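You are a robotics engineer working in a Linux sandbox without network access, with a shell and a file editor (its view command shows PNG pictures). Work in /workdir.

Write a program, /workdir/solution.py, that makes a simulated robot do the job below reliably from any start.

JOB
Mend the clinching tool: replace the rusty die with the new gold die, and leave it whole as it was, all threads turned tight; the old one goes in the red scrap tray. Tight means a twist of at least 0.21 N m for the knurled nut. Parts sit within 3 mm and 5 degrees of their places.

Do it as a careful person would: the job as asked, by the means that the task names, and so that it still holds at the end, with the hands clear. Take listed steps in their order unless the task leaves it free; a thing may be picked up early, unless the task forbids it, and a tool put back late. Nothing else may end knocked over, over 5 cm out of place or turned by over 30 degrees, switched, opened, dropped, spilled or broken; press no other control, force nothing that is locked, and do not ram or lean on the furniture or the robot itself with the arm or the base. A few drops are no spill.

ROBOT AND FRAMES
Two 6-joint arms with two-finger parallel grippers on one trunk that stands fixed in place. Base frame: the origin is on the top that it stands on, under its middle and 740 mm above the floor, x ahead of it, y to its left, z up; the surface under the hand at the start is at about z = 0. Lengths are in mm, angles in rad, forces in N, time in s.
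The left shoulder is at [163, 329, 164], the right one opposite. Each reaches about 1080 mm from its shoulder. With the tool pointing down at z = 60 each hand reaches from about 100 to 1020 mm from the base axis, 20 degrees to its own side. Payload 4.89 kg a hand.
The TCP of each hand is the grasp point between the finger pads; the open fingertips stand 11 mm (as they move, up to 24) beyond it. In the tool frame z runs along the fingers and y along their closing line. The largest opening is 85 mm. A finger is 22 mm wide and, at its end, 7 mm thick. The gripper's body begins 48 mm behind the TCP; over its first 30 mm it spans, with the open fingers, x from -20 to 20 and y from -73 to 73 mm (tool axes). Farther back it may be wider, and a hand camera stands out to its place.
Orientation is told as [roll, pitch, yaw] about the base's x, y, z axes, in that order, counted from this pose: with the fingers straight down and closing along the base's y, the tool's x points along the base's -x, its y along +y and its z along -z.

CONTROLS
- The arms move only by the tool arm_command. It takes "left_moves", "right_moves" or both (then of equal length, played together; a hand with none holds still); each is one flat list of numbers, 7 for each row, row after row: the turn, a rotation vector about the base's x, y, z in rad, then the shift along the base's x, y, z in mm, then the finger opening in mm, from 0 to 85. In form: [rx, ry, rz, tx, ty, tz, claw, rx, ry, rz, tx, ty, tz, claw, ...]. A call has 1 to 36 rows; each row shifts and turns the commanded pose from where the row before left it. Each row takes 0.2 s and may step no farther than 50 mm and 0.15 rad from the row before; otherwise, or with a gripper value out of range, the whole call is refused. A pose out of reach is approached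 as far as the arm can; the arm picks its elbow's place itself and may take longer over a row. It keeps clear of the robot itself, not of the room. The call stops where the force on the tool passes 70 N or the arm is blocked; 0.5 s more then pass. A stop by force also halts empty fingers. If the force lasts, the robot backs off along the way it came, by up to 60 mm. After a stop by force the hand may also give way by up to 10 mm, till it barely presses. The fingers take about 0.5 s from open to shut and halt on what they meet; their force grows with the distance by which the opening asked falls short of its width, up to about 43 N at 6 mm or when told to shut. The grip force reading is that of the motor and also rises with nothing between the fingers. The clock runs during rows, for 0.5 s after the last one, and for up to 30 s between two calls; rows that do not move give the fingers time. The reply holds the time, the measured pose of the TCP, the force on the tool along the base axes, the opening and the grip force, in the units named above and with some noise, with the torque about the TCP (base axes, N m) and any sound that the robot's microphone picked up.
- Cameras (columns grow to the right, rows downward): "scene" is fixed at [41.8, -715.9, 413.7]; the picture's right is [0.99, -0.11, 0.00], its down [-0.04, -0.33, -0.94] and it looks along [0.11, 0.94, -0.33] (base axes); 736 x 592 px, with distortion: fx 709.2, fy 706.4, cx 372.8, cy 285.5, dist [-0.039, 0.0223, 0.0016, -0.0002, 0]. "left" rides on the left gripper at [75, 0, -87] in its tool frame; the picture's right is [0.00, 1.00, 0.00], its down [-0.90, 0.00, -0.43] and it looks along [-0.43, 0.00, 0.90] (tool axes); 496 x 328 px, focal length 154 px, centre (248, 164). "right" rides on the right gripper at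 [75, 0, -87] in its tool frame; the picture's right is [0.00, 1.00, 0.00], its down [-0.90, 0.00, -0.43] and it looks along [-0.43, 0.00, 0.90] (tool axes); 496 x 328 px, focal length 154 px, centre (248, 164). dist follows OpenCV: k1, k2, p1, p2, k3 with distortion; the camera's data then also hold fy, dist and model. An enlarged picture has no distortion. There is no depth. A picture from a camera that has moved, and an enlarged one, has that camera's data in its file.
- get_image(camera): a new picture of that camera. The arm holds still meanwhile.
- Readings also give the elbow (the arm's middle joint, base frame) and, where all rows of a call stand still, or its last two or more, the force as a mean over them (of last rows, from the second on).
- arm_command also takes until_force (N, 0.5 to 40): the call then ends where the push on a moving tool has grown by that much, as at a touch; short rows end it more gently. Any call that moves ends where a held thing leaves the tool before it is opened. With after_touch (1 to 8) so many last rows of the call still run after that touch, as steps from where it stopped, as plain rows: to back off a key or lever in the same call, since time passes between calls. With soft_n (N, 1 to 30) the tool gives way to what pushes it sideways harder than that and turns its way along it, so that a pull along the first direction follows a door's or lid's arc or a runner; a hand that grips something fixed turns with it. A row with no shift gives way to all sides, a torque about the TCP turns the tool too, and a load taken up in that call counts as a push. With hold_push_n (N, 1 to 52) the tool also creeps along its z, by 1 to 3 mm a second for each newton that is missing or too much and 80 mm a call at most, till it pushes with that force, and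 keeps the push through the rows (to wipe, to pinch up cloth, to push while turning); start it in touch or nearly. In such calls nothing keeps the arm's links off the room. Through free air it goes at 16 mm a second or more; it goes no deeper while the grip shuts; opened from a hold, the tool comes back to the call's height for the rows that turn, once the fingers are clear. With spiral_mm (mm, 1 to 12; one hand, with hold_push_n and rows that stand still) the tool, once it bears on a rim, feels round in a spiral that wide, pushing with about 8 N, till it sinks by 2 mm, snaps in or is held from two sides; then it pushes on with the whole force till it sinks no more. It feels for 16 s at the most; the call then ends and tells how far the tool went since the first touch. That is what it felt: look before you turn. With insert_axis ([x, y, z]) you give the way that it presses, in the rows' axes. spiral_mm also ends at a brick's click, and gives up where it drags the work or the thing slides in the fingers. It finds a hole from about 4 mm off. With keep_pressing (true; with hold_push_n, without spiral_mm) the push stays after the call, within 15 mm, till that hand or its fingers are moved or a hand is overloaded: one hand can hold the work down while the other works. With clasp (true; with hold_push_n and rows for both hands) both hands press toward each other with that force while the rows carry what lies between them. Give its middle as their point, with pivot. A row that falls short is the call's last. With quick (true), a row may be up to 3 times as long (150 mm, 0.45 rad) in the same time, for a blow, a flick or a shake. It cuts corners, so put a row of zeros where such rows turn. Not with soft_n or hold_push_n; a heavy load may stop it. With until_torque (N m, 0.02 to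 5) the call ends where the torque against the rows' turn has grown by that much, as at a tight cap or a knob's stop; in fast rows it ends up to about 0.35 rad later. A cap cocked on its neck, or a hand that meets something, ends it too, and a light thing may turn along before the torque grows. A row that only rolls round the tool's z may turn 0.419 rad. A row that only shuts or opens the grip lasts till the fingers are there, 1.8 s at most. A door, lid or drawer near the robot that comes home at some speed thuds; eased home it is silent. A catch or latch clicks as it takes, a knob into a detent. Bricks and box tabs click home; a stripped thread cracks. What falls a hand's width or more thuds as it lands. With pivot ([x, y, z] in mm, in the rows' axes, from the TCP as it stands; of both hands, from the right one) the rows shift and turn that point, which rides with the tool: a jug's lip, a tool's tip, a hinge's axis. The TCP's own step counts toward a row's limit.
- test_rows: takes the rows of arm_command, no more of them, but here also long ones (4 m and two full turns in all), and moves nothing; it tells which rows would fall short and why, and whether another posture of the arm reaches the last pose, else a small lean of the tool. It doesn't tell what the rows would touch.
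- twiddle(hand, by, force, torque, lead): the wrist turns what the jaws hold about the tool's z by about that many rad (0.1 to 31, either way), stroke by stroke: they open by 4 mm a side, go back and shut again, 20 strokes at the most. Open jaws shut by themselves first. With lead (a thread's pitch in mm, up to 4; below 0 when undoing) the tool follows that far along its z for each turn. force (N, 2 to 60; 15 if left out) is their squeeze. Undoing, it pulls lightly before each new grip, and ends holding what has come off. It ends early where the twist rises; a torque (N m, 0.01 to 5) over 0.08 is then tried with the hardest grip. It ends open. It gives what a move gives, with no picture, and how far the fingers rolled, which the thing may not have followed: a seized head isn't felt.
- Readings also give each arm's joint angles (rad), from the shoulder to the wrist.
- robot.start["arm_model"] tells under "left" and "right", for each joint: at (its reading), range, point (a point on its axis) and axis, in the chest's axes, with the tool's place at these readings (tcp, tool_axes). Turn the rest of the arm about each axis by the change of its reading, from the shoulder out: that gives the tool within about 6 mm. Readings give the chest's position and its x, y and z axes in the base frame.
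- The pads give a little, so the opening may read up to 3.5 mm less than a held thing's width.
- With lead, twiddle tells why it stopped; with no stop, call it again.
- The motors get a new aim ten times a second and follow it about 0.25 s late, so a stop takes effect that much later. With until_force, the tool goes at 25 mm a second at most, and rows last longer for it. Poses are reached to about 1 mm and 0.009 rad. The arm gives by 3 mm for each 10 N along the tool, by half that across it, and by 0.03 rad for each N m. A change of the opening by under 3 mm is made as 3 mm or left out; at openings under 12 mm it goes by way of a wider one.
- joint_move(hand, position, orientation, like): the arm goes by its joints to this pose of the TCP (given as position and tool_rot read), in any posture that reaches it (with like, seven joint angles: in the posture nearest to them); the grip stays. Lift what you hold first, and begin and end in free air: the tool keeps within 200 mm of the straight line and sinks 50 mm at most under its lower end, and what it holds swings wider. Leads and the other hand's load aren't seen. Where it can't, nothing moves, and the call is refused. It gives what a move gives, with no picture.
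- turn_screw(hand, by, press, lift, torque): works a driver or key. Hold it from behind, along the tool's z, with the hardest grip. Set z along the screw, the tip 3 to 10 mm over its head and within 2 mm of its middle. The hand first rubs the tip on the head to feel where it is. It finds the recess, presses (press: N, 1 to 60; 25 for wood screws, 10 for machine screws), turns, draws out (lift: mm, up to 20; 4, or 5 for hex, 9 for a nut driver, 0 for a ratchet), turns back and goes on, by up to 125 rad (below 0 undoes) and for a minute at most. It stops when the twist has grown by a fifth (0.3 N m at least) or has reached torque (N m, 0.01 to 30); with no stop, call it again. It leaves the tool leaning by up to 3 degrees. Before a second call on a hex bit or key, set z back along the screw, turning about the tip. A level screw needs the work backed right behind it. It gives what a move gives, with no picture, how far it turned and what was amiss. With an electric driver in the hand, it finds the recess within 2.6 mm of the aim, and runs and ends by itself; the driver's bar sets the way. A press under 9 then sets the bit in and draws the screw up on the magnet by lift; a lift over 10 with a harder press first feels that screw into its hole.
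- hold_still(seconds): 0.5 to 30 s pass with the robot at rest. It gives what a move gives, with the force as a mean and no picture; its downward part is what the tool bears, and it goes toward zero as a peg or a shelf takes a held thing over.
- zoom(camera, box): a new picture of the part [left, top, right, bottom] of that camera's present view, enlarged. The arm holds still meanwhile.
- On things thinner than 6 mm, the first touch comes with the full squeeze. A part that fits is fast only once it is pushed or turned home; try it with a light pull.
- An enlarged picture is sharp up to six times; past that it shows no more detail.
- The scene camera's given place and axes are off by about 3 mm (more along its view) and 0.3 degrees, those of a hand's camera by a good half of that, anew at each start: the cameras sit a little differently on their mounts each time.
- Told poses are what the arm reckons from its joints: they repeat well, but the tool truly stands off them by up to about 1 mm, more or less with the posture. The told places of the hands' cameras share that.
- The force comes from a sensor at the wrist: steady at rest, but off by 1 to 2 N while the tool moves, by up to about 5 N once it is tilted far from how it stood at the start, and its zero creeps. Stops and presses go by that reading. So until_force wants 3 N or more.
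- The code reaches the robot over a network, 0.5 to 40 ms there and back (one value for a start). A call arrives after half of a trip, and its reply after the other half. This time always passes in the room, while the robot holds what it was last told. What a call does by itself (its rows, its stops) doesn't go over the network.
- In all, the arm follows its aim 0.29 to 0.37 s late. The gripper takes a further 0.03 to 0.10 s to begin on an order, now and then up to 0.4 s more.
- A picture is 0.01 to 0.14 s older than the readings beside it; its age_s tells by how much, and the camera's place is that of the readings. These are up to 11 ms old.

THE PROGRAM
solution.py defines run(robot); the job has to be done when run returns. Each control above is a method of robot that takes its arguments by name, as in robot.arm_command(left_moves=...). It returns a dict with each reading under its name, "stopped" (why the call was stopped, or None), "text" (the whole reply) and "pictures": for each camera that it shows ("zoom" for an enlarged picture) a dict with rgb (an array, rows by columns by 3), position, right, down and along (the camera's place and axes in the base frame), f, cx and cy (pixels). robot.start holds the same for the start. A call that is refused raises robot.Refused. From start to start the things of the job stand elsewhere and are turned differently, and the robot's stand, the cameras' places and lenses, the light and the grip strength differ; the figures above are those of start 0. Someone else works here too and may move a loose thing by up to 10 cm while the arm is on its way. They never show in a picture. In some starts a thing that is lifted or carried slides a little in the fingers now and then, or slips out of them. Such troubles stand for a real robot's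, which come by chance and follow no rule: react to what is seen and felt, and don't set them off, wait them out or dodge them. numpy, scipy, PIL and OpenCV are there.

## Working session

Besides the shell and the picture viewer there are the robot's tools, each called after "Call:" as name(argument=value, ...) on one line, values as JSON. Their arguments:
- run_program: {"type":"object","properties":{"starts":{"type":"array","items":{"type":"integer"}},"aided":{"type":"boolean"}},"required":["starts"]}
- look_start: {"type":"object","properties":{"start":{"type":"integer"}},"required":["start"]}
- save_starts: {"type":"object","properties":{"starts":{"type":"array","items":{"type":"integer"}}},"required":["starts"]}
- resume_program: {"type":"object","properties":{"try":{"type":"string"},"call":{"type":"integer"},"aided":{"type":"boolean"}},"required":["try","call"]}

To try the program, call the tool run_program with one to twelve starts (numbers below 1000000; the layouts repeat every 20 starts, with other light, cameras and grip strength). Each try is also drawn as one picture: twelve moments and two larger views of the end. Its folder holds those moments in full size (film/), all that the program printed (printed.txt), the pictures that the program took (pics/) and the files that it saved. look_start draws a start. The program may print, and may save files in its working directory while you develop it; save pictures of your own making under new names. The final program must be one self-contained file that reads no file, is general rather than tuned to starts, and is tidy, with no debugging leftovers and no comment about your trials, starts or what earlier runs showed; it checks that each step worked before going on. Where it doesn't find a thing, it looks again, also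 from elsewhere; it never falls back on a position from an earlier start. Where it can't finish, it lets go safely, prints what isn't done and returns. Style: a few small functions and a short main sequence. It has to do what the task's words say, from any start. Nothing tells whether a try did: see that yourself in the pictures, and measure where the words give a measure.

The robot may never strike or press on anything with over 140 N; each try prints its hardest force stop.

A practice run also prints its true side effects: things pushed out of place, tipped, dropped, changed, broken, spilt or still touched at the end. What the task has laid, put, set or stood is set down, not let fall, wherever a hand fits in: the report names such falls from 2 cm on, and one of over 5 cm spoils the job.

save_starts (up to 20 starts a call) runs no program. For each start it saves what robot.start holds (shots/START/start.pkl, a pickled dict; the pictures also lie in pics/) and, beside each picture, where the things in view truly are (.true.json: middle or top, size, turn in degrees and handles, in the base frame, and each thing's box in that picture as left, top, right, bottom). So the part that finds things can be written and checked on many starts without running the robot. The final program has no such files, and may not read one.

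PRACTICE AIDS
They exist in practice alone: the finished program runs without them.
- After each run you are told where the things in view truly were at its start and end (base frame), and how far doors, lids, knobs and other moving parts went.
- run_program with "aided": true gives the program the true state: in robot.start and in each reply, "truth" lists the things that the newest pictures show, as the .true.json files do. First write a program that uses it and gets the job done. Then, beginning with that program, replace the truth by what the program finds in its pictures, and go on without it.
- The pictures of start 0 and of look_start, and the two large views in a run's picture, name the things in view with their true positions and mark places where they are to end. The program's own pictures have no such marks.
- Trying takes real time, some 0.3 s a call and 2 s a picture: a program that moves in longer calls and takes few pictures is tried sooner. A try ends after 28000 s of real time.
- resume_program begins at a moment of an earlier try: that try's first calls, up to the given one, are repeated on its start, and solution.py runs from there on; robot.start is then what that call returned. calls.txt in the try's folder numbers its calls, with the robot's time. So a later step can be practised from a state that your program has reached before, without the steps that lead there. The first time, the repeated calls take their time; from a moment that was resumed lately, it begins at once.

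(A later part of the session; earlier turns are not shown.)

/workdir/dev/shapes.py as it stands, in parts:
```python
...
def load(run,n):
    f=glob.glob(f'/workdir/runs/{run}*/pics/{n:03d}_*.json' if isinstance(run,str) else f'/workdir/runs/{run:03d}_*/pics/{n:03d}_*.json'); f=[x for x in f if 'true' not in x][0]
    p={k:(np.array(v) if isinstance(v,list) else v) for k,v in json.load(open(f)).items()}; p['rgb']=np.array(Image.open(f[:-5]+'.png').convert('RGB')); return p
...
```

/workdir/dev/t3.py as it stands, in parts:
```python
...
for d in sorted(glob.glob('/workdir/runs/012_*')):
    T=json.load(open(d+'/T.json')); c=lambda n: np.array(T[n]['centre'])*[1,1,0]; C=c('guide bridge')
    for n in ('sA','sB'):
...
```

View /workdir/pics/m.png

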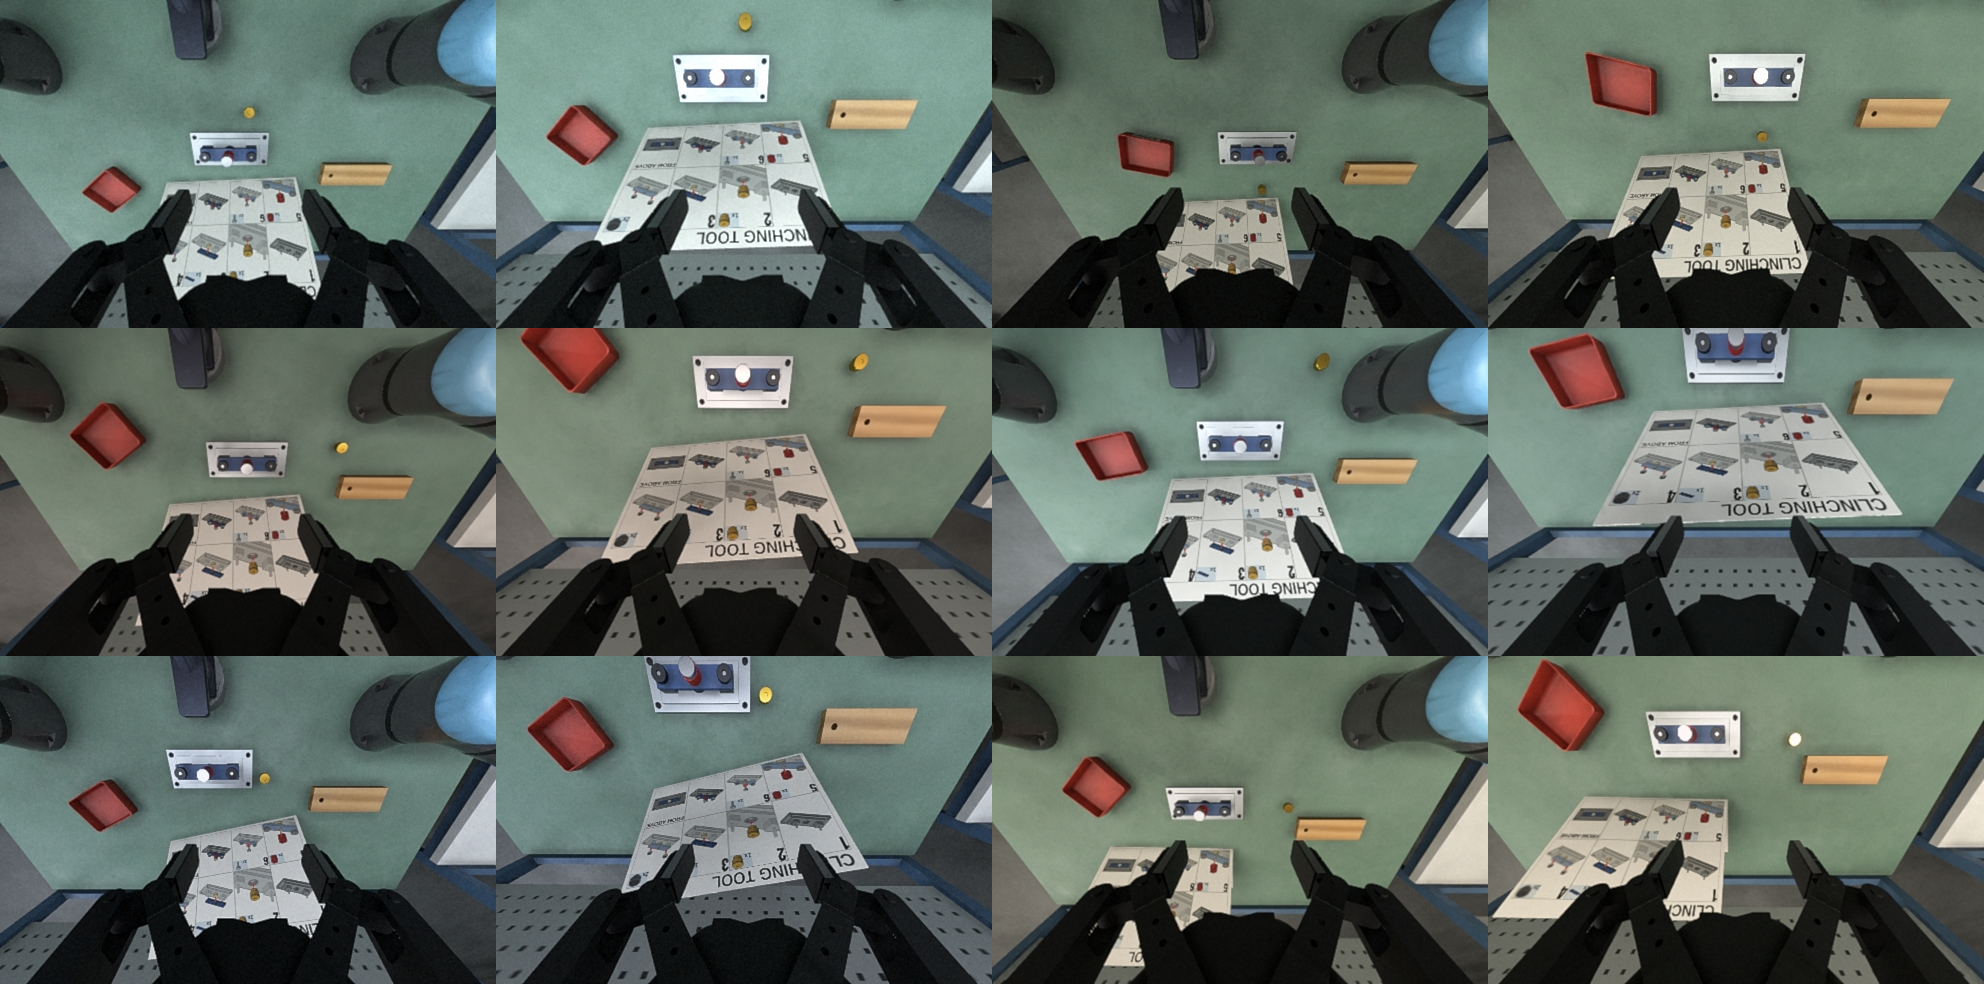

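```bash
cd /workdir/dev; python3 - <<'E'
import re
s=open('t3.py').read()
s=s.replace("T=json.load(open(d+'/T.json')); c=","T=json.load(open(d+'/T.json')); T.setdefault('red scrap tray',{'centre':[2000,0,0]}); c=")
open('t3.py','w').write(s)
E
python3 t3.py; cat ../tab.py; cd ..; python3 tab.py
```

```text
22 [-0.24 -0.07  4.92]; 26 [-0.17 -0.15  4.69]; 29 [-0.11 -0.14  4.74]; 30 [-0.2  -0.08  4.96]; 33 [-0.21 -0.05  4.8 ]; 34 [-0.13 -0.17  4.85]; 
table 58 [-0.01 -0.01  0.01  0.02  1.32] [-0.05 -0.01 -0.    0.01  0.06] [-1.72 -0.05  0.01  0.1   0.36]
blue 24 [-0.08 -0.04 -0.01  0.05  0.06] [0.32 0.34 0.4  0.45 0.49] [-0.49 -0.44 -0.34 -0.23 -0.15]
plate 36 [0.14 0.14 0.15 0.17 0.24] [0.07 0.11 0.13 0.14 0.15] [0.02 0.26 0.44 0.58 0.62]
nut 24 [0.12 0.14 0.15 0.16 0.17] [0.11 0.12 0.15 0.17 0.2 ] [-0.72 -0.61 -0.34 -0.07  0.23]
gold 10 [0.14 0.31 0.38 0.41 0.41] [-0.89 -0.89 -0.84 -0.64  0.14] [-0.42 -0.26  0.18  0.52  0.55]
wood 36 [0.34 0.37 0.38 0.41 0.44] [-0.34 -0.3  -0.23 -0.19 -0.19] [0.   0.04 0.16 0.26 0.32]
tray 22 [0.78 0.79 0.84 0.95 0.99] [-0.01  0.02  0.04  0.05  0.06] [-0.54 -0.48 -0.4  -0.26 -0.19]
head 12 [0.13 0.15 0.16 0.19 0.24] [0.06 0.08 0.12 0.16 0.17] [0.03 0.1  0.55 0.63 0.72]
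finger 48 [-0.03  0.05  0.1   0.14  0.17] [-0.06  0.01  0.05  0.09  0.15] [-2.05 -1.96 -1.47 -0.9  -0.71]
paper 27 [0.15 0.17 0.18 0.18 0.2 ] [0.04 0.05 0.06 0.07 0.07] [-0.05  0.06  0.21  0.37  0.39]
rust [ 0.63 -0.18 -0.47] nut [-0.11 -0.01 -2.72] blue [-0.16  0.53 -0.16]
import json,pickle,numpy as np
for s in range(20):
    th={}
    for c in ('scene','left','right'):
        for t in json.load(open(f'shots/{s}/pics/000_{c}.true.json'))['things']:
            if 'centre' in t: th[(t['name'],tuple(t['centre']))]=t
    d=pickle.load(open(f'shots/{s}/start.pkl','rb'))
    print('---',s,'L',d['left_position'],'R',d['right_position'],'cam',d['pictures']['scene']['position'], 'chest',d['chest position'], d['arm_model']['left']['point'][0],d['arm_model']['right']['point'][0])
    for (n,c),t in th.items(): print('   ',n,c,t['size'],t['yaw'],t['tilt'])
--- 0 L [382.4, 582.7, 339.7] R [383.4, 63.1, 280.8] cam [  41.8 -715.9  413.7] chest [0.1, 0.2, 164.0] [60.0, 420.0, 0.0] [60.0, -420.0, 0.0]
    gold die (86.0, 44.0, 13.0) [28.0, 28.0, 26.0] -21.0 0
    guide bridge (180.0, 200.0, 53.0) [150.0, 36.0, 17.0] -90.0 0
    red spring sleeve (180.0, 200.0, 71.0) [30.0, 29.0, 30.0] -90.0 0
    punch (180.0, 200.0, 70.0) [28.0, 28.0, 56.0] -90.0 0
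    knurled nut (180.0, 260.0, 65.0) [28.0, 28.0, 17.0] -90.0 0
    knurled nut (180.0, 140.0, 65.0) [28.0, 28.0, 17.0] -90.0 0
    leaflet (489.0, 129.0, 133.0) [420.0, 193.0, 265.0] -80.0 0
    parts block (260.0, 580.0, 13.0) [200.0, 70.0, 26.0] -90.0 0
    red scrap tray (167.0, -113.0, 18.0) [140.0, 110.0, 35.0] -52.0 0
--- 1 L [624.3, 347.8, 355.2] R [544.4, -137.6, 315.4] cam [   96.6 -1056.6   810.4] chest [0.0, -0.1, 164.1] [60.0, 420.0, 0.0] [60.0, -420.0, 0.0]
    gold die (391.0, 78.0, 13.0) [28.0, 28.0, 26.0] -149.0 0
    guide bridge (280.0, 50.0, 53.0) [150.0, 36.0, 17.0] -90.0 0
    red spring sleeve (280.0, 50.0, 71.0) [30.0, 29.0, 30.0] -90.0 0
    punch (280.0, 50.0, 70.0) [28.0, 28.0, 56.0] -90.0 0
    knurled nut (280.0, 110.0, 65.0) [28.0, 28.0, 17.0] -90.0 0
    knurled nut (280.0, -10.0, 65.0) [28.0, 28.0, 17.0] -90.0 0
    leaflet (589.0, -23.0, 133.0) [420.0, 193.0, 265.0] -80.0 0
    red scrap tray (332.0, -213.0, 18.0) [140.0, 110.0, 35.0] -122.0 0
    parts block (360.0, 430.0, 13.0) [200.0, 70.0, 26.0] -90.0 0
--- 2 L [531.0, 179.3, 315.4] R [525.4, -195.6, 331.0] cam [ -90.6   59.6 1020.3] chest [0.2, -0.1, 163.9] [60.0, 420.0, 0.0] [60.0, -420.0, 0.0]
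    gold die (176.0, 104.0, 13.0) [28.0, 28.0, 26.0] -127.0 0
    guide bridge (280.0, 50.0, 53.0) [150.0, 36.0, 17.0] -90.0 0
    red spring sleeve (280.0, 50.0, 71.0) [30.0, 29.0, 30.0] -90.0 0
    punch (280.0, 50.0, 70.0) [28.0, 28.0, 56.0] -90.0 0
    knurled nut (280.0, 110.0, 65.0) [28.0, 28.0, 17.0] -90.0 0
    knurled nut (280.0, -10.0, 65.0) [28.0, 28.0, 17.0] -90.0 0
    leaflet (483.0, 50.0, 133.0) [420.0, 193.0, 265.0] -87.0 0
    red scrap tray (418.0, -339.0, 18.0) [140.0, 110.0, 35.0] -53.0 0
    parts block (360.0, 430.0, 13.0) [200.0, 70.0, 26.0] -90.0 0
--- 3 L [533.3, 402.9, 360.3] R [551.2, -104.0, 292.8] cam [  7.8 854.5 650.6] chest [0.1, 0.0, 164.2] [60.0, 420.0, 0.0] [60.0, -420.0, 0.0]
    guide bridge (280.0, 100.0, 53.0) [150.0, 36.0, 17.0] -90.0 0
    red spring sleeve (280.0, 100.0, 71.0) [30.0, 29.0, 30.0] -90.0 0
    punch (280.0, 100.0, 70.0) [28.0, 28.0, 56.0] -90.0 0
    knurled nut (280.0, 160.0, 65.0) [28.0, 28.0, 17.0] -90.0 0
    knurled nut (280.0, 40.0, 65.0) [28.0, 28.0, 17.0] -90.0 0
    leaflet (540.0, 62.0, 133.0) [420.0, 193.0, 265.0] -104.0 0
    parts block (360.0, 480.0, 13.0) [200.0, 70.0, 26.0] -90.0 0
    red scrap tray (260.0, -182.0, 18.0) [140.0, 110.0, 35.0] -97.0 0
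--- 4 L [616.2, 250.8, 338.5] R [516.6, -220.0, 347.8] cam [ -26.1 -136.6 1090.9] chest [-0.0, 0.0, 164.0] [60.0, 420.0, 0.0] [60.0, -420.0, 0.0]
    gold die (198.0, 280.0, 13.0) [28.0, 28.0, 26.0] 21.0 0
    guide bridge (280.0, 0.0, 53.0) [150.0, 36.0, 17.0] -90.0 0
    red spring sleeve (280.0, 0.0, 71.0) [30.0, 29.0, 30.0] -90.0 0
    punch (280.0, 0.0, 70.0) [28.0, 28.0, 56.0] -90.0 0
    knurled nut (280.0, 60.0, 65.0) [28.0, 28.0, 17.0] -90.0 0
    knurled nut (280.0, -60.0, 65.0) [28.0, 28.0, 17.0] -90.0 0
    leaflet (575.0, -41.0, 133.0) [420.0, 193.0, 265.0] -101.0 0
    red scrap tray (285.0, -351.0, 18.0) [140.0, 110.0, 35.0] -91.0 0
    parts block (360.0, 380.0, 13.0) [200.0, 70.0, 26.0] -90.0 0
--- 5 L [455.3, 437.7, 353.3] R [387.0, 27.7, 371.7] cam [-199.  -522.7 1224.1] chest [0.2, 0.1, 163.9] [60.0, 420.0, 0.0] [60.0, -420.0, 0.0]
    gold die (365.0, 273.0, 13.0) [28.0, 28.0, 26.0] -151.0 0
    guide bridge (280.0, 150.0, 53.0) [150.0, 36.0, 17.0] -90.0 0
    red spring sleeve (280.0, 150.0, 71.0) [30.0, 29.0, 30.0] -90.0 0
    punch (280.0, 150.0, 70.0) [28.0, 28.0, 56.0] -90.0 0
    knurled nut (280.0, 210.0, 65.0) [28.0, 28.0, 17.0] -90.0 0
    knurled nut (280.0, 90.0, 65.0) [28.0, 28.0, 17.0] -90.0 0
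    leaflet (518.0, 129.0, 133.0) [420.0, 193.0, 265.0] -89.0 0
    parts block (360.0, 530.0, 13.0) [200.0, 70.0, 26.0] -90.0 0
--- 6 L [448.5, 461.5, 291.9] R [475.0, 13.1, 299.2] cam [ -23.5 -311.1  900.1] chest [0.2, -0.2, 164.1] [60.0, 420.0, 0.0] [60.0, -420.0, 0.0]
    gold die (421.0, 174.0, 13.0) [28.0, 28.0, 26.0] -71.0 0
    guide bridge (280.0, 150.0, 53.0) [150.0, 36.0, 17.0] -90.0 0
    red spring sleeve (280.0, 150.0, 71.0) [30.0, 29.0, 30.0] -90.0 0
    punch (280.0, 150.0, 70.0) [28.0, 28.0, 56.0] -90.0 0
    knurled nut (280.0, 210.0, 65.0) [28.0, 28.0, 17.0] -90.0 0
    knurled nut (280.0, 90.0, 65.0) [28.0, 28.0, 17.0] -90.0 0
    leaflet (570.0, 28.0, 133.0) [420.0, 193.0, 265.0] -87.0 0
    parts block (360.0, 530.0, 13.0) [200.0, 70.0, 26.0] -90.0 0
    red scrap tray (297.0, -169.0, 18.0) [140.0, 110.0, 35.0] -103.0 0
--- 7 L [409.7, 534.6, 382.8] R [560.9, -6.5, 315.9] cam [   1.7  -21.  1051.9] chest [-0.1, 0.1, 164.2] [60.0, 420.0, 0.0] [60.0, -420.0, 0.0]
    gold die (308.0, 302.0, 13.0) [28.0, 28.0, 26.0] -117.0 0
    guide bridge (230.0, 150.0, 53.0) [150.0, 36.0, 17.0] -90.0 0
    red spring sleeve (230.0, 150.0, 71.0) [30.0, 29.0, 30.0] -90.0 0
    punch (230.0, 150.0, 70.0) [28.0, 28.0, 56.0] -90.0 0
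    knurled nut (230.0, 210.0, 65.0) [28.0, 28.0, 17.0] -90.0 0
    knurled nut (230.0, 90.0, 65.0) [28.0, 28.0, 17.0] -90.0 0
    leaflet (530.0, 225.0, 133.0) [420.0, 193.0, 265.0] -78.0 0
    parts block (310.0, 530.0, 13.0) [200.0, 70.0, 26.0] -90.0 0
    red scrap tray (329.0, -191.0, 18.0) [140.0, 110.0, 35.0] -81.0 0
--- 8 L [457.1, 493.3, 369.3] R [559.6, -27.5, 316.9] cam [  175.1 -1081.1   444.3] chest [-0.1, 0.1, 164.1] [60.0, 420.0, 0.0] [60.0, -420.0, 0.0]
    gold die (219.0, 260.0, 13.0) [28.0, 28.0, 26.0] 77.0 0
    guide bridge (280.0, 100.0, 53.0) [150.0, 36.0, 17.0] -90.0 0
    red spring sleeve (280.0, 100.0, 71.0) [30.0, 29.0, 30.0] -90.0 0
    punch (280.0, 100.0, 70.0) [28.0, 28.0, 56.0] -90.0 0
    knurled nut (280.0, 160.0, 65.0) [28.0, 28.0, 17.0] -90.0 0
    knurled nut (280.0, 40.0, 65.0) [28.0, 28.0, 17.0] -90.0 0
    leaflet (561.0, 209.0, 133.0) [420.0, 193.0, 265.0] -78.0 0
    parts block (360.0, 480.0, 13.0) [200.0, 70.0, 26.0] -90.0 0
    red scrap tray (276.0, -143.0, 18.0) [140.0, 110.0, 35.0] -53.0 0
--- 9 L [458.6, 497.0, 322.4] R [561.1, -3.8, 308.1] cam [ -95.9   85.8 1071. ] chest [-0.0, -0.1, 163.9] [60.0, 420.0, 0.0] [60.0, -420.0, 0.0]
    guide bridge (230.0, 100.0, 53.0) [150.0, 36.0, 17.0] -90.0 0
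    red spring sleeve (230.0, 100.0, 71.0) [30.0, 29.0, 30.0] -90.0 0
    punch (230.0, 100.0, 70.0) [28.0, 28.0, 56.0] -90.0 0
    knurled nut (230.0, 160.0, 65.0) [28.0, 28.0, 17.0] -90.0 0
    knurled nut (230.0, 40.0, 65.0) [28.0, 28.0, 17.0] -90.0 0
    leaflet (454.0, 65.0, 133.0) [420.0, 193.0, 265.0] -85.0 0
    parts block (310.0, 480.0, 13.0) [200.0, 70.0, 26.0] -90.0 0
--- 10 L [388.4, 479.5, 292.6] R [513.2, -281.9, 293.1] cam [-431.5 -565.1  661.2] chest [0.0, -0.1, 164.0] [60.0, 420.0, 0.0] [60.0, -420.0, 0.0]
    gold die (15.0, 276.0, 13.0) [28.0, 28.0, 26.0] -108.0 0
    guide bridge (180.0, 100.0, 53.0) [150.0, 36.0, 17.0] -90.0 0
    red spring sleeve (180.0, 100.0, 71.0) [30.0, 29.0, 30.0] -90.0 0
    punch (180.0, 100.0, 70.0) [28.0, 28.0, 56.0] -90.0 0
    knurled nut (180.0, 160.0, 65.0) [28.0, 28.0, 17.0] -90.0 0
    knurled nut (180.0, 40.0, 65.0) [28.0, 28.0, 17.0] -90.0 0
    rusty die (180.0, 100.0, 27.0) [28.0, 28.0, 26.0] -90.0 0
    parts block (260.0, 480.0, 13.0) [200.0, 70.0, 26.0] -90.0 0
    leaflet (375.0, 109.0, 133.0) [420.0, 193.0, 265.0] -88.0 0
--- 11 L [464.3, 315.2, 380.3] R [559.0, -45.0, 283.1] cam [-102.4   16.4 1039.7] chest [-0.0, 0.0, 164.1] [60.0, 420.0, 0.0] [60.0, -420.0, 0.0]
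    gold die (144.0, 238.0, 13.0) [28.0, 28.0, 26.0] -143.0 0
    guide bridge (230.0, 100.0, 53.0) [150.0, 36.0, 17.0] -90.0 0
    red spring sleeve (230.0, 100.0, 71.0) [30.0, 29.0, 30.0] -90.0 0
    punch (230.0, 100.0, 70.0) [28.0, 28.0, 56.0] -90.0 0
    knurled nut (230.0, 160.0, 65.0) [28.0, 28.0, 17.0] -90.0 0
    knurled nut (230.0, 40.0, 65.0) [28.0, 28.0, 17.0] -90.0 0
    leaflet (433.0, 108.0, 133.0) [420.0, 193.0, 265.0] -81.0 0
    parts block (310.0, 480.0, 13.0) [200.0, 70.0, 26.0] -90.0 0
--- 12 L [531.6, 585.1, 313.1] R [384.9, 49.1, 361.5] cam [ -82.1 -790.1  509.8] chest [0.0, 0.1, 163.8] [60.0, 420.0, 0.0] [60.0, -420.0, 0.0]
    gold die (262.0, 165.0, 13.0) [28.0, 28.0, 26.0] -153.0 0
    guide bridge (180.0, 150.0, 53.0) [150.0, 36.0, 17.0] -90.0 0
    red spring sleeve (180.0, 150.0, 71.0) [30.0, 29.0, 30.0] -90.0 0
    punch (180.0, 150.0, 70.0) [28.0, 28.0, 56.0] -90.0 0
    knurled nut (180.0, 210.0, 65.0) [28.0, 28.0, 17.0] -90.0 0
    knurled nut (180.0, 90.0, 65.0) [28.0, 28.0, 17.0] -90.0 0
    rusty die (180.0, 150.0, 27.0) [28.0, 28.0, 26.0] -90.0 0
    leaflet (487.0, 115.0, 133.0) [420.0, 193.0, 265.0] -86.0 0
    parts block (260.0, 530.0, 13.0) [200.0, 70.0, 26.0] -90.0 0
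--- 13 L [552.1, 226.8, 333.4] R [560.4, -372.5, 332.9] cam [-260.1  284.1  849.4] chest [-0.1, 0.1, 164.0] [60.0, 420.0, 0.0] [60.0, -420.0, 0.0]
    gold die (201.0, 142.0, 13.0) [28.0, 28.0, 26.0] 90.0 0
    guide bridge (180.0, 0.0, 53.0) [150.0, 36.0, 17.0] -90.0 0
    red spring sleeve (180.0, 0.0, 71.0) [30.0, 29.0, 30.0] -90.0 0
    punch (180.0, 0.0, 70.0) [28.0, 28.0, 56.0] -90.0 0
    knurled nut (180.0, 60.0, 65.0) [28.0, 28.0, 17.0] -90.0 0
    knurled nut (180.0, -60.0, 65.0) [28.0, 28.0, 17.0] -90.0 0
    rusty die (180.0, 0.0, 27.0) [28.0, 28.0, 26.0] -90.0 0
    leaflet (457.0, 64.0, 133.0) [420.0, 193.0, 265.0] -77.0 0
    red scrap tray (283.0, -321.0, 18.0) [140.0, 110.0, 35.0] -64.0 0
--- 14 L [617.4, 338.8, 306.3] R [527.8, -189.3, 368.7] cam [ -94.8 -681.5  739.9] chest [-0.1, -0.1, 164.1] [60.0, 420.0, 0.0] [60.0, -420.0, 0.0]
    gold die (289.0, 242.0, 13.0) [28.0, 28.0, 26.0] -129.0 0
    guide bridge (280.0, 0.0, 53.0) [150.0, 36.0, 17.0] -90.0 0
    red spring sleeve (280.0, 0.0, 71.0) [30.0, 29.0, 30.0] -90.0 0
    punch (280.0, 0.0, 70.0) [28.0, 28.0, 56.0] -90.0 0
    knurled nut (280.0, 60.0, 65.0) [28.0, 28.0, 17.0] -90.0 0
    knurled nut (280.0, -60.0, 65.0) [28.0, 28.0, 17.0] -90.0 0
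    rusty die (280.0, 0.0, 27.0) [28.0, 28.0, 26.0] -90.0 0
    leaflet (538.0, -137.0, 133.0) [420.0, 193.0, 265.0] -91.0 0
    parts block (360.0, 380.0, 13.0) [200.0, 70.0, 26.0] -90.0 0
--- 15 L [636.2, 495.4, 281.3] R [555.9, -78.1, 315.7] cam [-340.3  601.9  851.4] chest [-0.1, -0.1, 164.0] [60.0, 420.0, 0.0] [60.0, -420.0, 0.0]
    gold die (109.0, 105.0, 13.0) [28.0, 28.0, 26.0] 163.0 0
    guide bridge (230.0, 100.0, 53.0) [150.0, 36.0, 17.0] -90.0 0
    red spring sleeve (230.0, 100.0, 71.0) [30.0, 29.0, 30.0] -90.0 0
    punch (230.0, 100.0, 70.0) [28.0, 28.0, 56.0] -90.0 0
    knurled nut (230.0, 40.0, 65.0) [28.0, 28.0, 17.0] -90.0 0
    rusty die (230.0, 100.0, 27.0) [28.0, 28.0, 26.0] -90.0 0
    leaflet (439.0, 134.0, 133.0) [420.0, 193.0, 265.0] -84.0 0
    parts block (310.0, 480.0, 13.0) [200.0, 70.0, 26.0] -90.0 0
--- 16 L [541.9, 573.9, 371.4] R [383.1, 63.1, 299.3] cam [-243.7 -133.8  975.9] chest [-0.0, -0.1, 164.2] [60.0, 420.0, 0.0] [60.0, -420.0, 0.0]
    gold die (222.0, 324.0, 13.0) [28.0, 28.0, 26.0] 35.0 0
    guide bridge (180.0, 150.0, 53.0) [150.0, 36.0, 17.0] -90.0 0
    red spring sleeve (180.0, 150.0, 71.0) [30.0, 29.0, 30.0] -90.0 0
    punch (180.0, 150.0, 70.0) [28.0, 28.0, 56.0] -90.0 0
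    knurled nut (180.0, 210.0, 65.0) [28.0, 28.0, 17.0] -90.0 0
    knurled nut (180.0, 90.0, 65.0) [28.0, 28.0, 17.0] -90.0 0
    rusty die (180.0, 150.0, 27.0) [28.0, 28.0, 26.0] -90.0 0
    leaflet (468.0, 184.0, 133.0) [420.0, 193.0, 265.0] -102.0 0
    red scrap tray (240.0, -129.0, 18.0) [140.0, 110.0, 35.0] -95.0 0
--- 17 L [533.3, 439.8, 361.8] R [555.8, -76.5, 331.2] cam [ -60.1   85.  1112.4] chest [-0.1, 0.2, 164.0] [60.0, 420.0, 0.0] [60.0, -420.0, 0.0]
    gold die (182.0, 241.0, 13.0) [28.0, 28.0, 26.0] -57.0 0
    guide bridge (280.0, 100.0, 53.0) [150.0, 36.0, 17.0] -90.0 0
    red spring sleeve (280.0, 100.0, 71.0) [30.0, 29.0, 30.0] -90.0 0
    punch (280.0, 100.0, 70.0) [28.0, 28.0, 56.0] -90.0 0
    knurled nut (280.0, 160.0, 65.0) [28.0, 28.0, 17.0] -90.0 0
    knurled nut (280.0, 40.0, 65.0) [28.0, 28.0, 17.0] -90.0 0
    leaflet (580.0, -11.0, 133.0) [420.0, 193.0, 265.0] -95.0 0
    parts block (360.0, 480.0, 13.0) [200.0, 70.0, 26.0] -90.0 0
--- 18 L [501.8, 250.4, 294.8] R [523.7, -199.6, 374.0] cam [  13.1 -996.9  917.3] chest [0.0, 0.0, 163.9] [60.0, 420.0, 0.0] [60.0, -420.0, 0.0]
    gold die (150.0, 268.0, 13.0) [28.0, 28.0, 26.0] 33.0 0
    guide bridge (280.0, 0.0, 53.0) [150.0, 36.0, 17.0] -90.0 0
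    red spring sleeve (280.0, 0.0, 71.0) [30.0, 29.0, 30.0] -90.0 0
    punch (280.0, 0.0, 70.0) [28.0, 28.0, 56.0] -90.0 0
    knurled nut (280.0, 60.0, 65.0) [28.0, 28.0, 17.0] -90.0 0
    knurled nut (280.0, -60.0, 65.0) [28.0, 28.0, 17.0] -90.0 0
    leaflet (568.0, -106.0, 133.0) [420.0, 193.0, 265.0] -86.0 0
    parts block (360.0, 380.0, 13.0) [200.0, 70.0, 26.0] -90.0 0
    red scrap tray (332.0, -264.0, 18.0) [140.0, 110.0, 35.0] -123.0 0
--- 19 L [528.9, 187.7, 274.6] R [516.3, -219.4, 357.4] cam [-101.7  -19.1  842.6] chest [0.1, -0.1, 163.8] [60.0, 420.0, 0.0] [60.0, -420.0, 0.0]
    gold die (192.0, 170.0, 13.0) [28.0, 28.0, 26.0] -16.0 0
    guide bridge (180.0, 0.0, 53.0) [150.0, 36.0, 17.0] -90.0 0
    red spring sleeve (180.0, 0.0, 71.0) [30.0, 29.0, 30.0] -90.0 0
    punch (180.0, 0.0, 70.0) [28.0, 28.0, 56.0] -90.0 0
    knurled nut (180.0, 60.0, 65.0) [28.0, 28.0, 17.0] -90.0 0
    knurled nut (180.0, -60.0, 65.0) [28.0, 28.0, 17.0] -90.0 0
    leaflet (399.0, 40.0, 133.0) [420.0, 193.0, 265.0] -98.0 0
    red scrap tray (378.0, -346.0, 18.0) [140.0, 110.0, 35.0] -105.0 0
    parts block (260.0, 380.0, 13.0) [200.0, 70.0, 26.0] -90.0 0
```

```bash
cd /workdir/dev; cat e7.py; echo ------; cat e8.py; echo -----; cat t1.py; cut -c1-210 ../runs/010_start0/printed.txt | sed -n 1,45p; python3 - <<'E'
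import pickle
for s in range(20):
    d=pickle.load(open(f'/workdir/shots/{s}/start.pkl','rb')); p=d['pictures']['right']
    print(s,p['rgb'].shape,p['f'],p['cx'],p['cy'],[k for k in p if k not in('rgb','position','right','down','along','f','cx','cy')],end=' | ')
E
```

```text
def setdown(A,P,z,claw=42):
    A.go([P[0],P[1],A.cp[2]]); A.go([P[0],P[1],z+6]); A.by([0,0,-12],n=6,until_force=4); A.st('set'); A.go(claw=claw)
def run(robot):
    A=Arm(robot,'right')
    C=np.array([180,200,0.])
    A.go(A.cp*[1,1,0]+[0,0,125],1.57)
    setdown(A,[285,270],26); A.zoom_at([285,270,10],25); A.go([285,270,60]);A.zoom_at([285,270,10],25); A.go([285,270,125])
    N=C+[0,-60,0]
    A.go(N+[0,0,125],-1.6,claw=38); A.go(N+[0,0,82])
    for k in range(7):
        A.sync()
        rows=A.rows(claw=0)+A.rows(A.cp+[0,0,1.25*5.6/6.283],4.0,rs=0.41)
        if k<6: rows+=A.rows(claw=37)+A.rows(yaw=-1.6,rs=0.41)
        A.cmd(rows); A.st('stroke')
    A.by([0,0,25],n=5,until_force=8); A.st('off')
    A.go(A.cp*[1,1,0]+[0,0,125],1.57)
    setdown(A,[285,220],26); A.go([285,220,125])
    A.go(C+[0,0,125],1.57,claw=52); A.zoom_at(C+[0,0,56],70); A.go(C+[0,0,90]); A.zoom_at(C+[0,0,56],25);A.go(C+[0,0,66]); A.go(claw=0); A.st('bridge'); A.zoom_at(C+[0,0,56],70)
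    A.by([0,0,25],n=8,until_force=10); A.st('lift'); A.by([0,0,30]); A.zoom_at(A.p+[0,0,-10],70)
    setdown(A,[290,100],22,52); A.tr('guide bridge'); A.go([290,100,125])
    A.go(C+[0,0,125],1.57,claw=42); A.zoom_at(C+[0,0,40],70); A.go(C+[0,0,75]); A.zoom_at(C+[0,0,35],25); A.go(C+[0,0,48]); A.go(claw=0); A.st('die')
    A.by([0,0,15],n=8,until_force=15); A.st('lift'); A.by([0,0,60]); A.zoom_at(A.p+[0,0,-20],25);A.zoom_at(C+[0,0,20],25)
    setdown(A,[167,-113],38); A.go([167,-113,160]); A.tr('rusty die')
    A.go(C+[0,0,125],0); A.go(C+[0,0,70],0); A.zoom_at(C+[0,0,20],25); A.zoom_at(C+[0,60,58],25); A.go(C+[-60,0,80],0,-0.6); A.zoom_at(C+[0,60,58],25);A.zoom_at(C+[0,0,20],25); A.go(C+[0,0,150],0,0)
    A.go([86,44,170]); A.go([86,44,70]); A.zoom_at([86,44,15],25); A.go([86,44,33]); A.go(claw=0); A.st('gold'); A.go([86,44,170])
    A.go(C+[0,0,150],1.57); A.go(C+[0,0,62]); A.zoom_at(A.p+[0,0,-20],25); A.by([0,0,-20],n=10,until_force=6); A.st('ins'); A.tr('gold die')
    A.by([0,0,-4],n=4,until_force=20); A.st('push'); A.tr('gold die')
    A.go(claw=42); A.by([0,0,80]); A.tr('gold die')
------
def setdown(A,P,z,claw=42):
    A.go([P[0],P[1],A.cp[2]]); A.go([P[0],P[1],z+6]); A.by([0,0,-12],n=6,until_force=4); A.st('set'); A.go(claw=claw)
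def run(robot):
    A=Arm(robot,'right')
    C=np.array([180,200,0.]); N=C+[0,-60,0]
    A.go(claw=38); A.go(N+[0,0,90],-1.6,0,rs=.41); A.go(claw=0); A.go(N+[0,0,90.6],1.57,rs=.41)
    A.by([0,0,25],n=5,until_force=8); A.st('off')
    A.go(A.cp*[1,1,0]+[0,0,125],1.57)
    setdown(A,[285,220],26); A.go([285,220,125])
    A.go(C+[0,0,125],1.57,claw=52); A.go(C+[0,0,68]); A.go(claw=0); A.st('bridge')
    A.by([0,0,30],n=8,until_force=10); A.st('lift'); A.by([0,0,20]); A.zoom_at(A.p+[0,0,-10],70)
    setdown(A,[290,100],24,52); A.tr('guide bridge'); A.go([290,100,70]); A.zoom_at([290,100,12],70); A.go([290,100,125])
    A.go(C+[0,0,125],1.57,claw=42); A.go(C+[0,0,48]); A.go(claw=0); A.st('die')
    A.by([0,0,15],n=8,until_force=15); A.st('lift'); A.by([0,0,60]); A.zoom_at(A.p+[0,0,-20],25)
    setdown(A,[167,-113],38); A.go([167,-113,160]); A.tr('rusty die')
    A.go(C+[0,0,125],0); A.go(C+[0,0,70],0); A.zoom_at(C+[0,0,20],25); A.go(C+[0,0,125],1.57); A.zoom_at(C+[0,0,40],70); A.go(C+[0,0,150],0,0)
    A.go([86,44,170]); A.go([86,44,33]); A.go(claw=0); A.st('gold'); A.go([86,44,170])
    A.go(C+[0,0,150],1.57); A.go(C+[0,0,60]); A.by([0,0,-18],n=9,until_force=6); A.st('ins'); A.tr('gold die')
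    A.by([0,0,-4],n=4,until_force=15); A.st('push'); A.tr('gold die')
    A.go(claw=52); A.go(C+[0,0,125]); A.tr('gold die')
    A.go([290,100,125]); A.go([290,100,24.5]); A.go(claw=0); A.go([290,100,120]); A.go(C+[0,0,120]); A.go(C+[0,0,100]); A.by([0,0,-38],n=10,until_force=8); A.st('bridge on'); A.tr('guide bridge')
    A.go(claw=52); A.go(C+[0,0,125],claw=42)
    A.go([285,220,125]); A.go([285,220,26]); A.go(claw=0); A.go([285,220,125]); A.go(N+[0,0,125],4.0); A.go(N+[0,0,102]); A.by([0,0,-16],n=8,until_force=5); A.st('nut on'); A.tr('knurled nut')
    for k in range(9):
        z=A.p[2]
        A.go(N+[0,0,z-1.8],-1.6,rs=.41,until_torque=0.12); A.st('turn'); print(A.rpy[2]); A.tr('knurled nut')
        if A.r['stopped']: break
        A.cmd(A.rows(claw=38)+A.rows(N+[0,0,A.p[2]],4.0,rs=.41)+A.rows(claw=0))
    for k in range(8):
        A.go(yaw=A.yaw-0.05); A.by([0,0,0],n=2); A.st('tight'); print(A.rpy[2])
        if abs(A.T[2])>0.45: break
    A.tr('knurled nut')
-----
from shapes import *
import time
WHOLE=[Box(150,36,44,56),Tube(14,61,73,4.6,1,x=60),Tube(14,61,73,4.6,1,x=-60),Tube(15,56,86),Tube(14,86,98,chamfer=1)]
ims=[]
for d in sorted(glob.glob('/workdir/runs/012_*')):
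    T=json.load(open(d+'/T.json')); C=np.array(T['guide bridge']['centre'])*[1,1,0]; out=[]
    for n in ('c0','c1'):
        p=pickle.load(open(f'{d}/{n}.pkl','rb')); t=time.time()
        P,s=fit(p,WHOLE,frame(C+[3,-2,0],np.pi/2),[8*X,8*Y,4*Z],[.06*Z])
        out.append(P[:3,3]-C); print(d[-2:],n,P[:3,3]-C,round(np.degrees(np.arctan2(P[1,0],P[0,0])),2),round(s,2),round(time.time()-t,2),end=' | ')
        if d.endswith('22'): ims.append(draw(p,WHOLE,P))
    print('mean',np.mean(out,0))
grid(ims,2)
set t 142.9 p [286.3 271.3  41.4] e [0. 0. 0.] [0. 0. 0.] w 0.0 g 32.9 F [-0.9 -0.1  0.7] T [ 0.05 -0.16  0.01] stopped in row 3 (right hand): the force on the tool changed by as much as was asked; the 
stroke t 159.6 p [179.  138.8  83. ] e [ 0.2 -0.8  0. ] [ 0.004 -0.003  0.004] w 36.3 g 0.2 F [-0.7 -0.6 -0.8] T [ 0.1  -0.12  0.  ] 
stroke t 166.5 p [179.4 138.3  84.3] e [-0.4  0.5 -0.2] [-0.004  0.     0.   ] w 37.2 g 0.1 F [-0.4 -0.9 -0.8] T [ 0.13 -0.06 -0.01] 
stroke t 173.6 p [179.1 138.2  85.6] e [ 0.3  0.1 -0.2] [ 0.004 -0.     0.001] w 37.2 g 0.0 F [-0.4 -0.8 -0.3] T [ 0.13 -0.06 -0.01] 
stroke t 180.7 p [179.1 138.6  87.2] e [ 0.  -0.4 -0.5] [-0.    -0.002  0.004] w 37.5 g 0.1 F [-0.5  0.   0.2] T [ 0.02 -0.08 -0.02] 
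stroke t 187.5 p [178.9 138.8  88.8] e [ 0.2 -0.2 -0.5] [-0.002  0.     0.004] w 37.2 g 0.0 F [-0.4 -0.4 -0.6] T [ 0.07 -0.07 -0.02] 
stroke t 194.6 p [178.8 138.7  89.6] e [0.1 0.1 0.3] [ 0.003  0.007 -0.001] w 37.2 g 0.0 F [-0.4 -0.1 -0.7] T [ 0.04 -0.06 -0.01] 
stroke t 198.3 p [179.7 140.2  91.2] e [-0.9 -1.5 -0.5] [-0.006  0.     0.007] w 27.3 g 42.9 F [3.9 6.4 0.1] T [ 0.11 -0.16 -0.02] 
off t 199.3 p [179.5 140.   91.7] e [0. 0. 0.] [0. 0. 0.] w 27.3 g 43.2 F [-0.8  1.6  0.4] T [ 0.2  -0.15  0.02] stopped in row 3 (right hand): the force on the tool changed by as much as was asked; the 
set t 206.7 p [284.9 219.8  24.4] e [0. 0. 0.] [0. 0. 0.] w 0.0 g 31.6 F [-1.  -0.4  0.6] T [ 0.09 -0.16  0.  ] stopped in row 6 (right hand): the force on the tool changed by as much as was asked; the 
bridge t 214.2 p [180.2 199.7  65.9] e [-0.2  0.3  0.1] [-0.002  0.003  0.001] w 36.0 g 42.9 F [-1.8 -2.9  3.1] T [ 0.11 -0.01  0.06] 
lift t 215.9 p [180.1 200.6  73.5] e [0. 0. 0.] [0. 0. 0.] w 36.0 g 43.1 F [-0.3 -0.3 -5.6] T [ 0.05 -0.05  0.  ] stopped in row 6 (right hand): the force on the tool changed by as much as was asked; the 
set t 220.4 p [289.7 100.2  24.3] e [0. 0. 0.] [0. 0. 0.] w 0.0 g 34.4 F [-0.5 -0.1  1.1] T [ 0.05 -0.13  0.01] stopped in row 4 (right hand): the force on the tool changed by as much as was asked; the 
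guide bridge [([208.0, 192.0, 48.0], -119.0, 10, [27.0, 69.0])]
die t 232.6 p [183.2 202.6  64.4] e [ -3.2  -2.6 -16.4] [-0.011  0.003  0.001] w 27.6 g 29.8 F [ 5.7  1.1 34.7] T [-0.04  0.24  0.03] 
lift t 234.8 p [180.3 199.9  64.5] e [-0.3  0.1 -1.5] [-0.004  0.005  0.001] w 27.6 g 29.9 F [0.1 0.5 2. ] T [ 0.15 -0.02 -0.01] 
set t 241.0 p [ 166.9 -113.4   32.3] e [ 0.1  0.4 -0.3] [0.    0.005 0.001] w 27.6 g 29.2 F [-1.1 -0.9 -0.7] T [ 0.15 -0.18  0.02] 
rusty die [([180.0, 200.0, 27.0], -90.0, 0, [14.0, 40.0])]
gold t 256.7 p [86.1 43.9 33.6] e [-0.1  0.1 -0.6] [-0.     0.002 -0.002] w 27.9 g 42.8 F [-0.6 -1.   0.5] T [ 0.14 -0.08  0.01] 
ins t 263.4 p [181.  202.1  82.1] e [0. 0. 0.] [0. 0. 0.] w 27.6 g 42.3 F [0.8 0.1 2.2] T [ 0.11 -0.12  0.01] stopped in row 3 (right hand): the force on the tool changed by as much as was asked; the 
gold die [([181.0, 201.0, 66.0], 63.0, 6, [51.0, 80.0])]
push t 264.9 p [180.8 201.4  82.3] e [ 0.2  0.7 -4.2] [ 0.006 -0.009 -0.001] w 27.6 g 42.9 F [ 0.8 -1.4  9.9] T [ 0.17 -0.18  0.  ] 
gold die [([181.0, 201.0, 66.0], 63.0, 6, [51.0, 81.0])]
gold die [([78.0, 197.0, 14.0], 81.0, 90, [-5.0, 33.0])]
0 (328, 496, 3) 153.5 248.0 164.0 ['age_s'] | 1 (328, 496, 3) 153.5 248.0 164.0 ['age_s'] | 2 (328, 496, 3) 153.5 248.0 164.0 ['age_s'] | 3 (328, 496, 3) 153.5 248.0 164.0 ['age_s'] | 4 (328, 496, 3) 153.5 248.0 164.0 ['age_s'] | 5 (328, 496, 3) 153.5 248.0 164.0 ['age_s'] | 6 (328, 496, 3) 153.5 248.0 164.0 ['age_s'] | 7 (328, 496, 3) 153.5 248.0 164.0 ['age_s'] | 8 (328, 496, 3) 153.5 248.0 164.0 ['age_s'] | 9 (328, 496, 3) 153.5 248.0 164.0 ['age_s'] | 10 (328, 496, 3) 153.5 248.0 164.0 ['age_s'] | 11 (328, 496, 3) 153.5 248.0 164.0 ['age_s'] | 12 (328, 496, 3) 153.5 248.0 164.0 ['age_s'] | 13 (328, 496, 3) 153.5 248.0 164.0 ['age_s']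 | 14 (328, 496, 3) 153.5 248.0 164.0 ['age_s'] | 15 (328, 496, 3) 153.5 248.0 164.0 ['age_s'] | 16 (328, 496, 3) 153.5 248.0 164.0 ['age_s'] | 17 (328, 496, 3) 153.5 248.0 164.0 ['age_s'] | 18 (328, 496, 3) 153.5 248.0 164.0 ['age_s'] | 19 (328, 496, 3) 153.5 248.0 164.0 ['age_s'] | 
```

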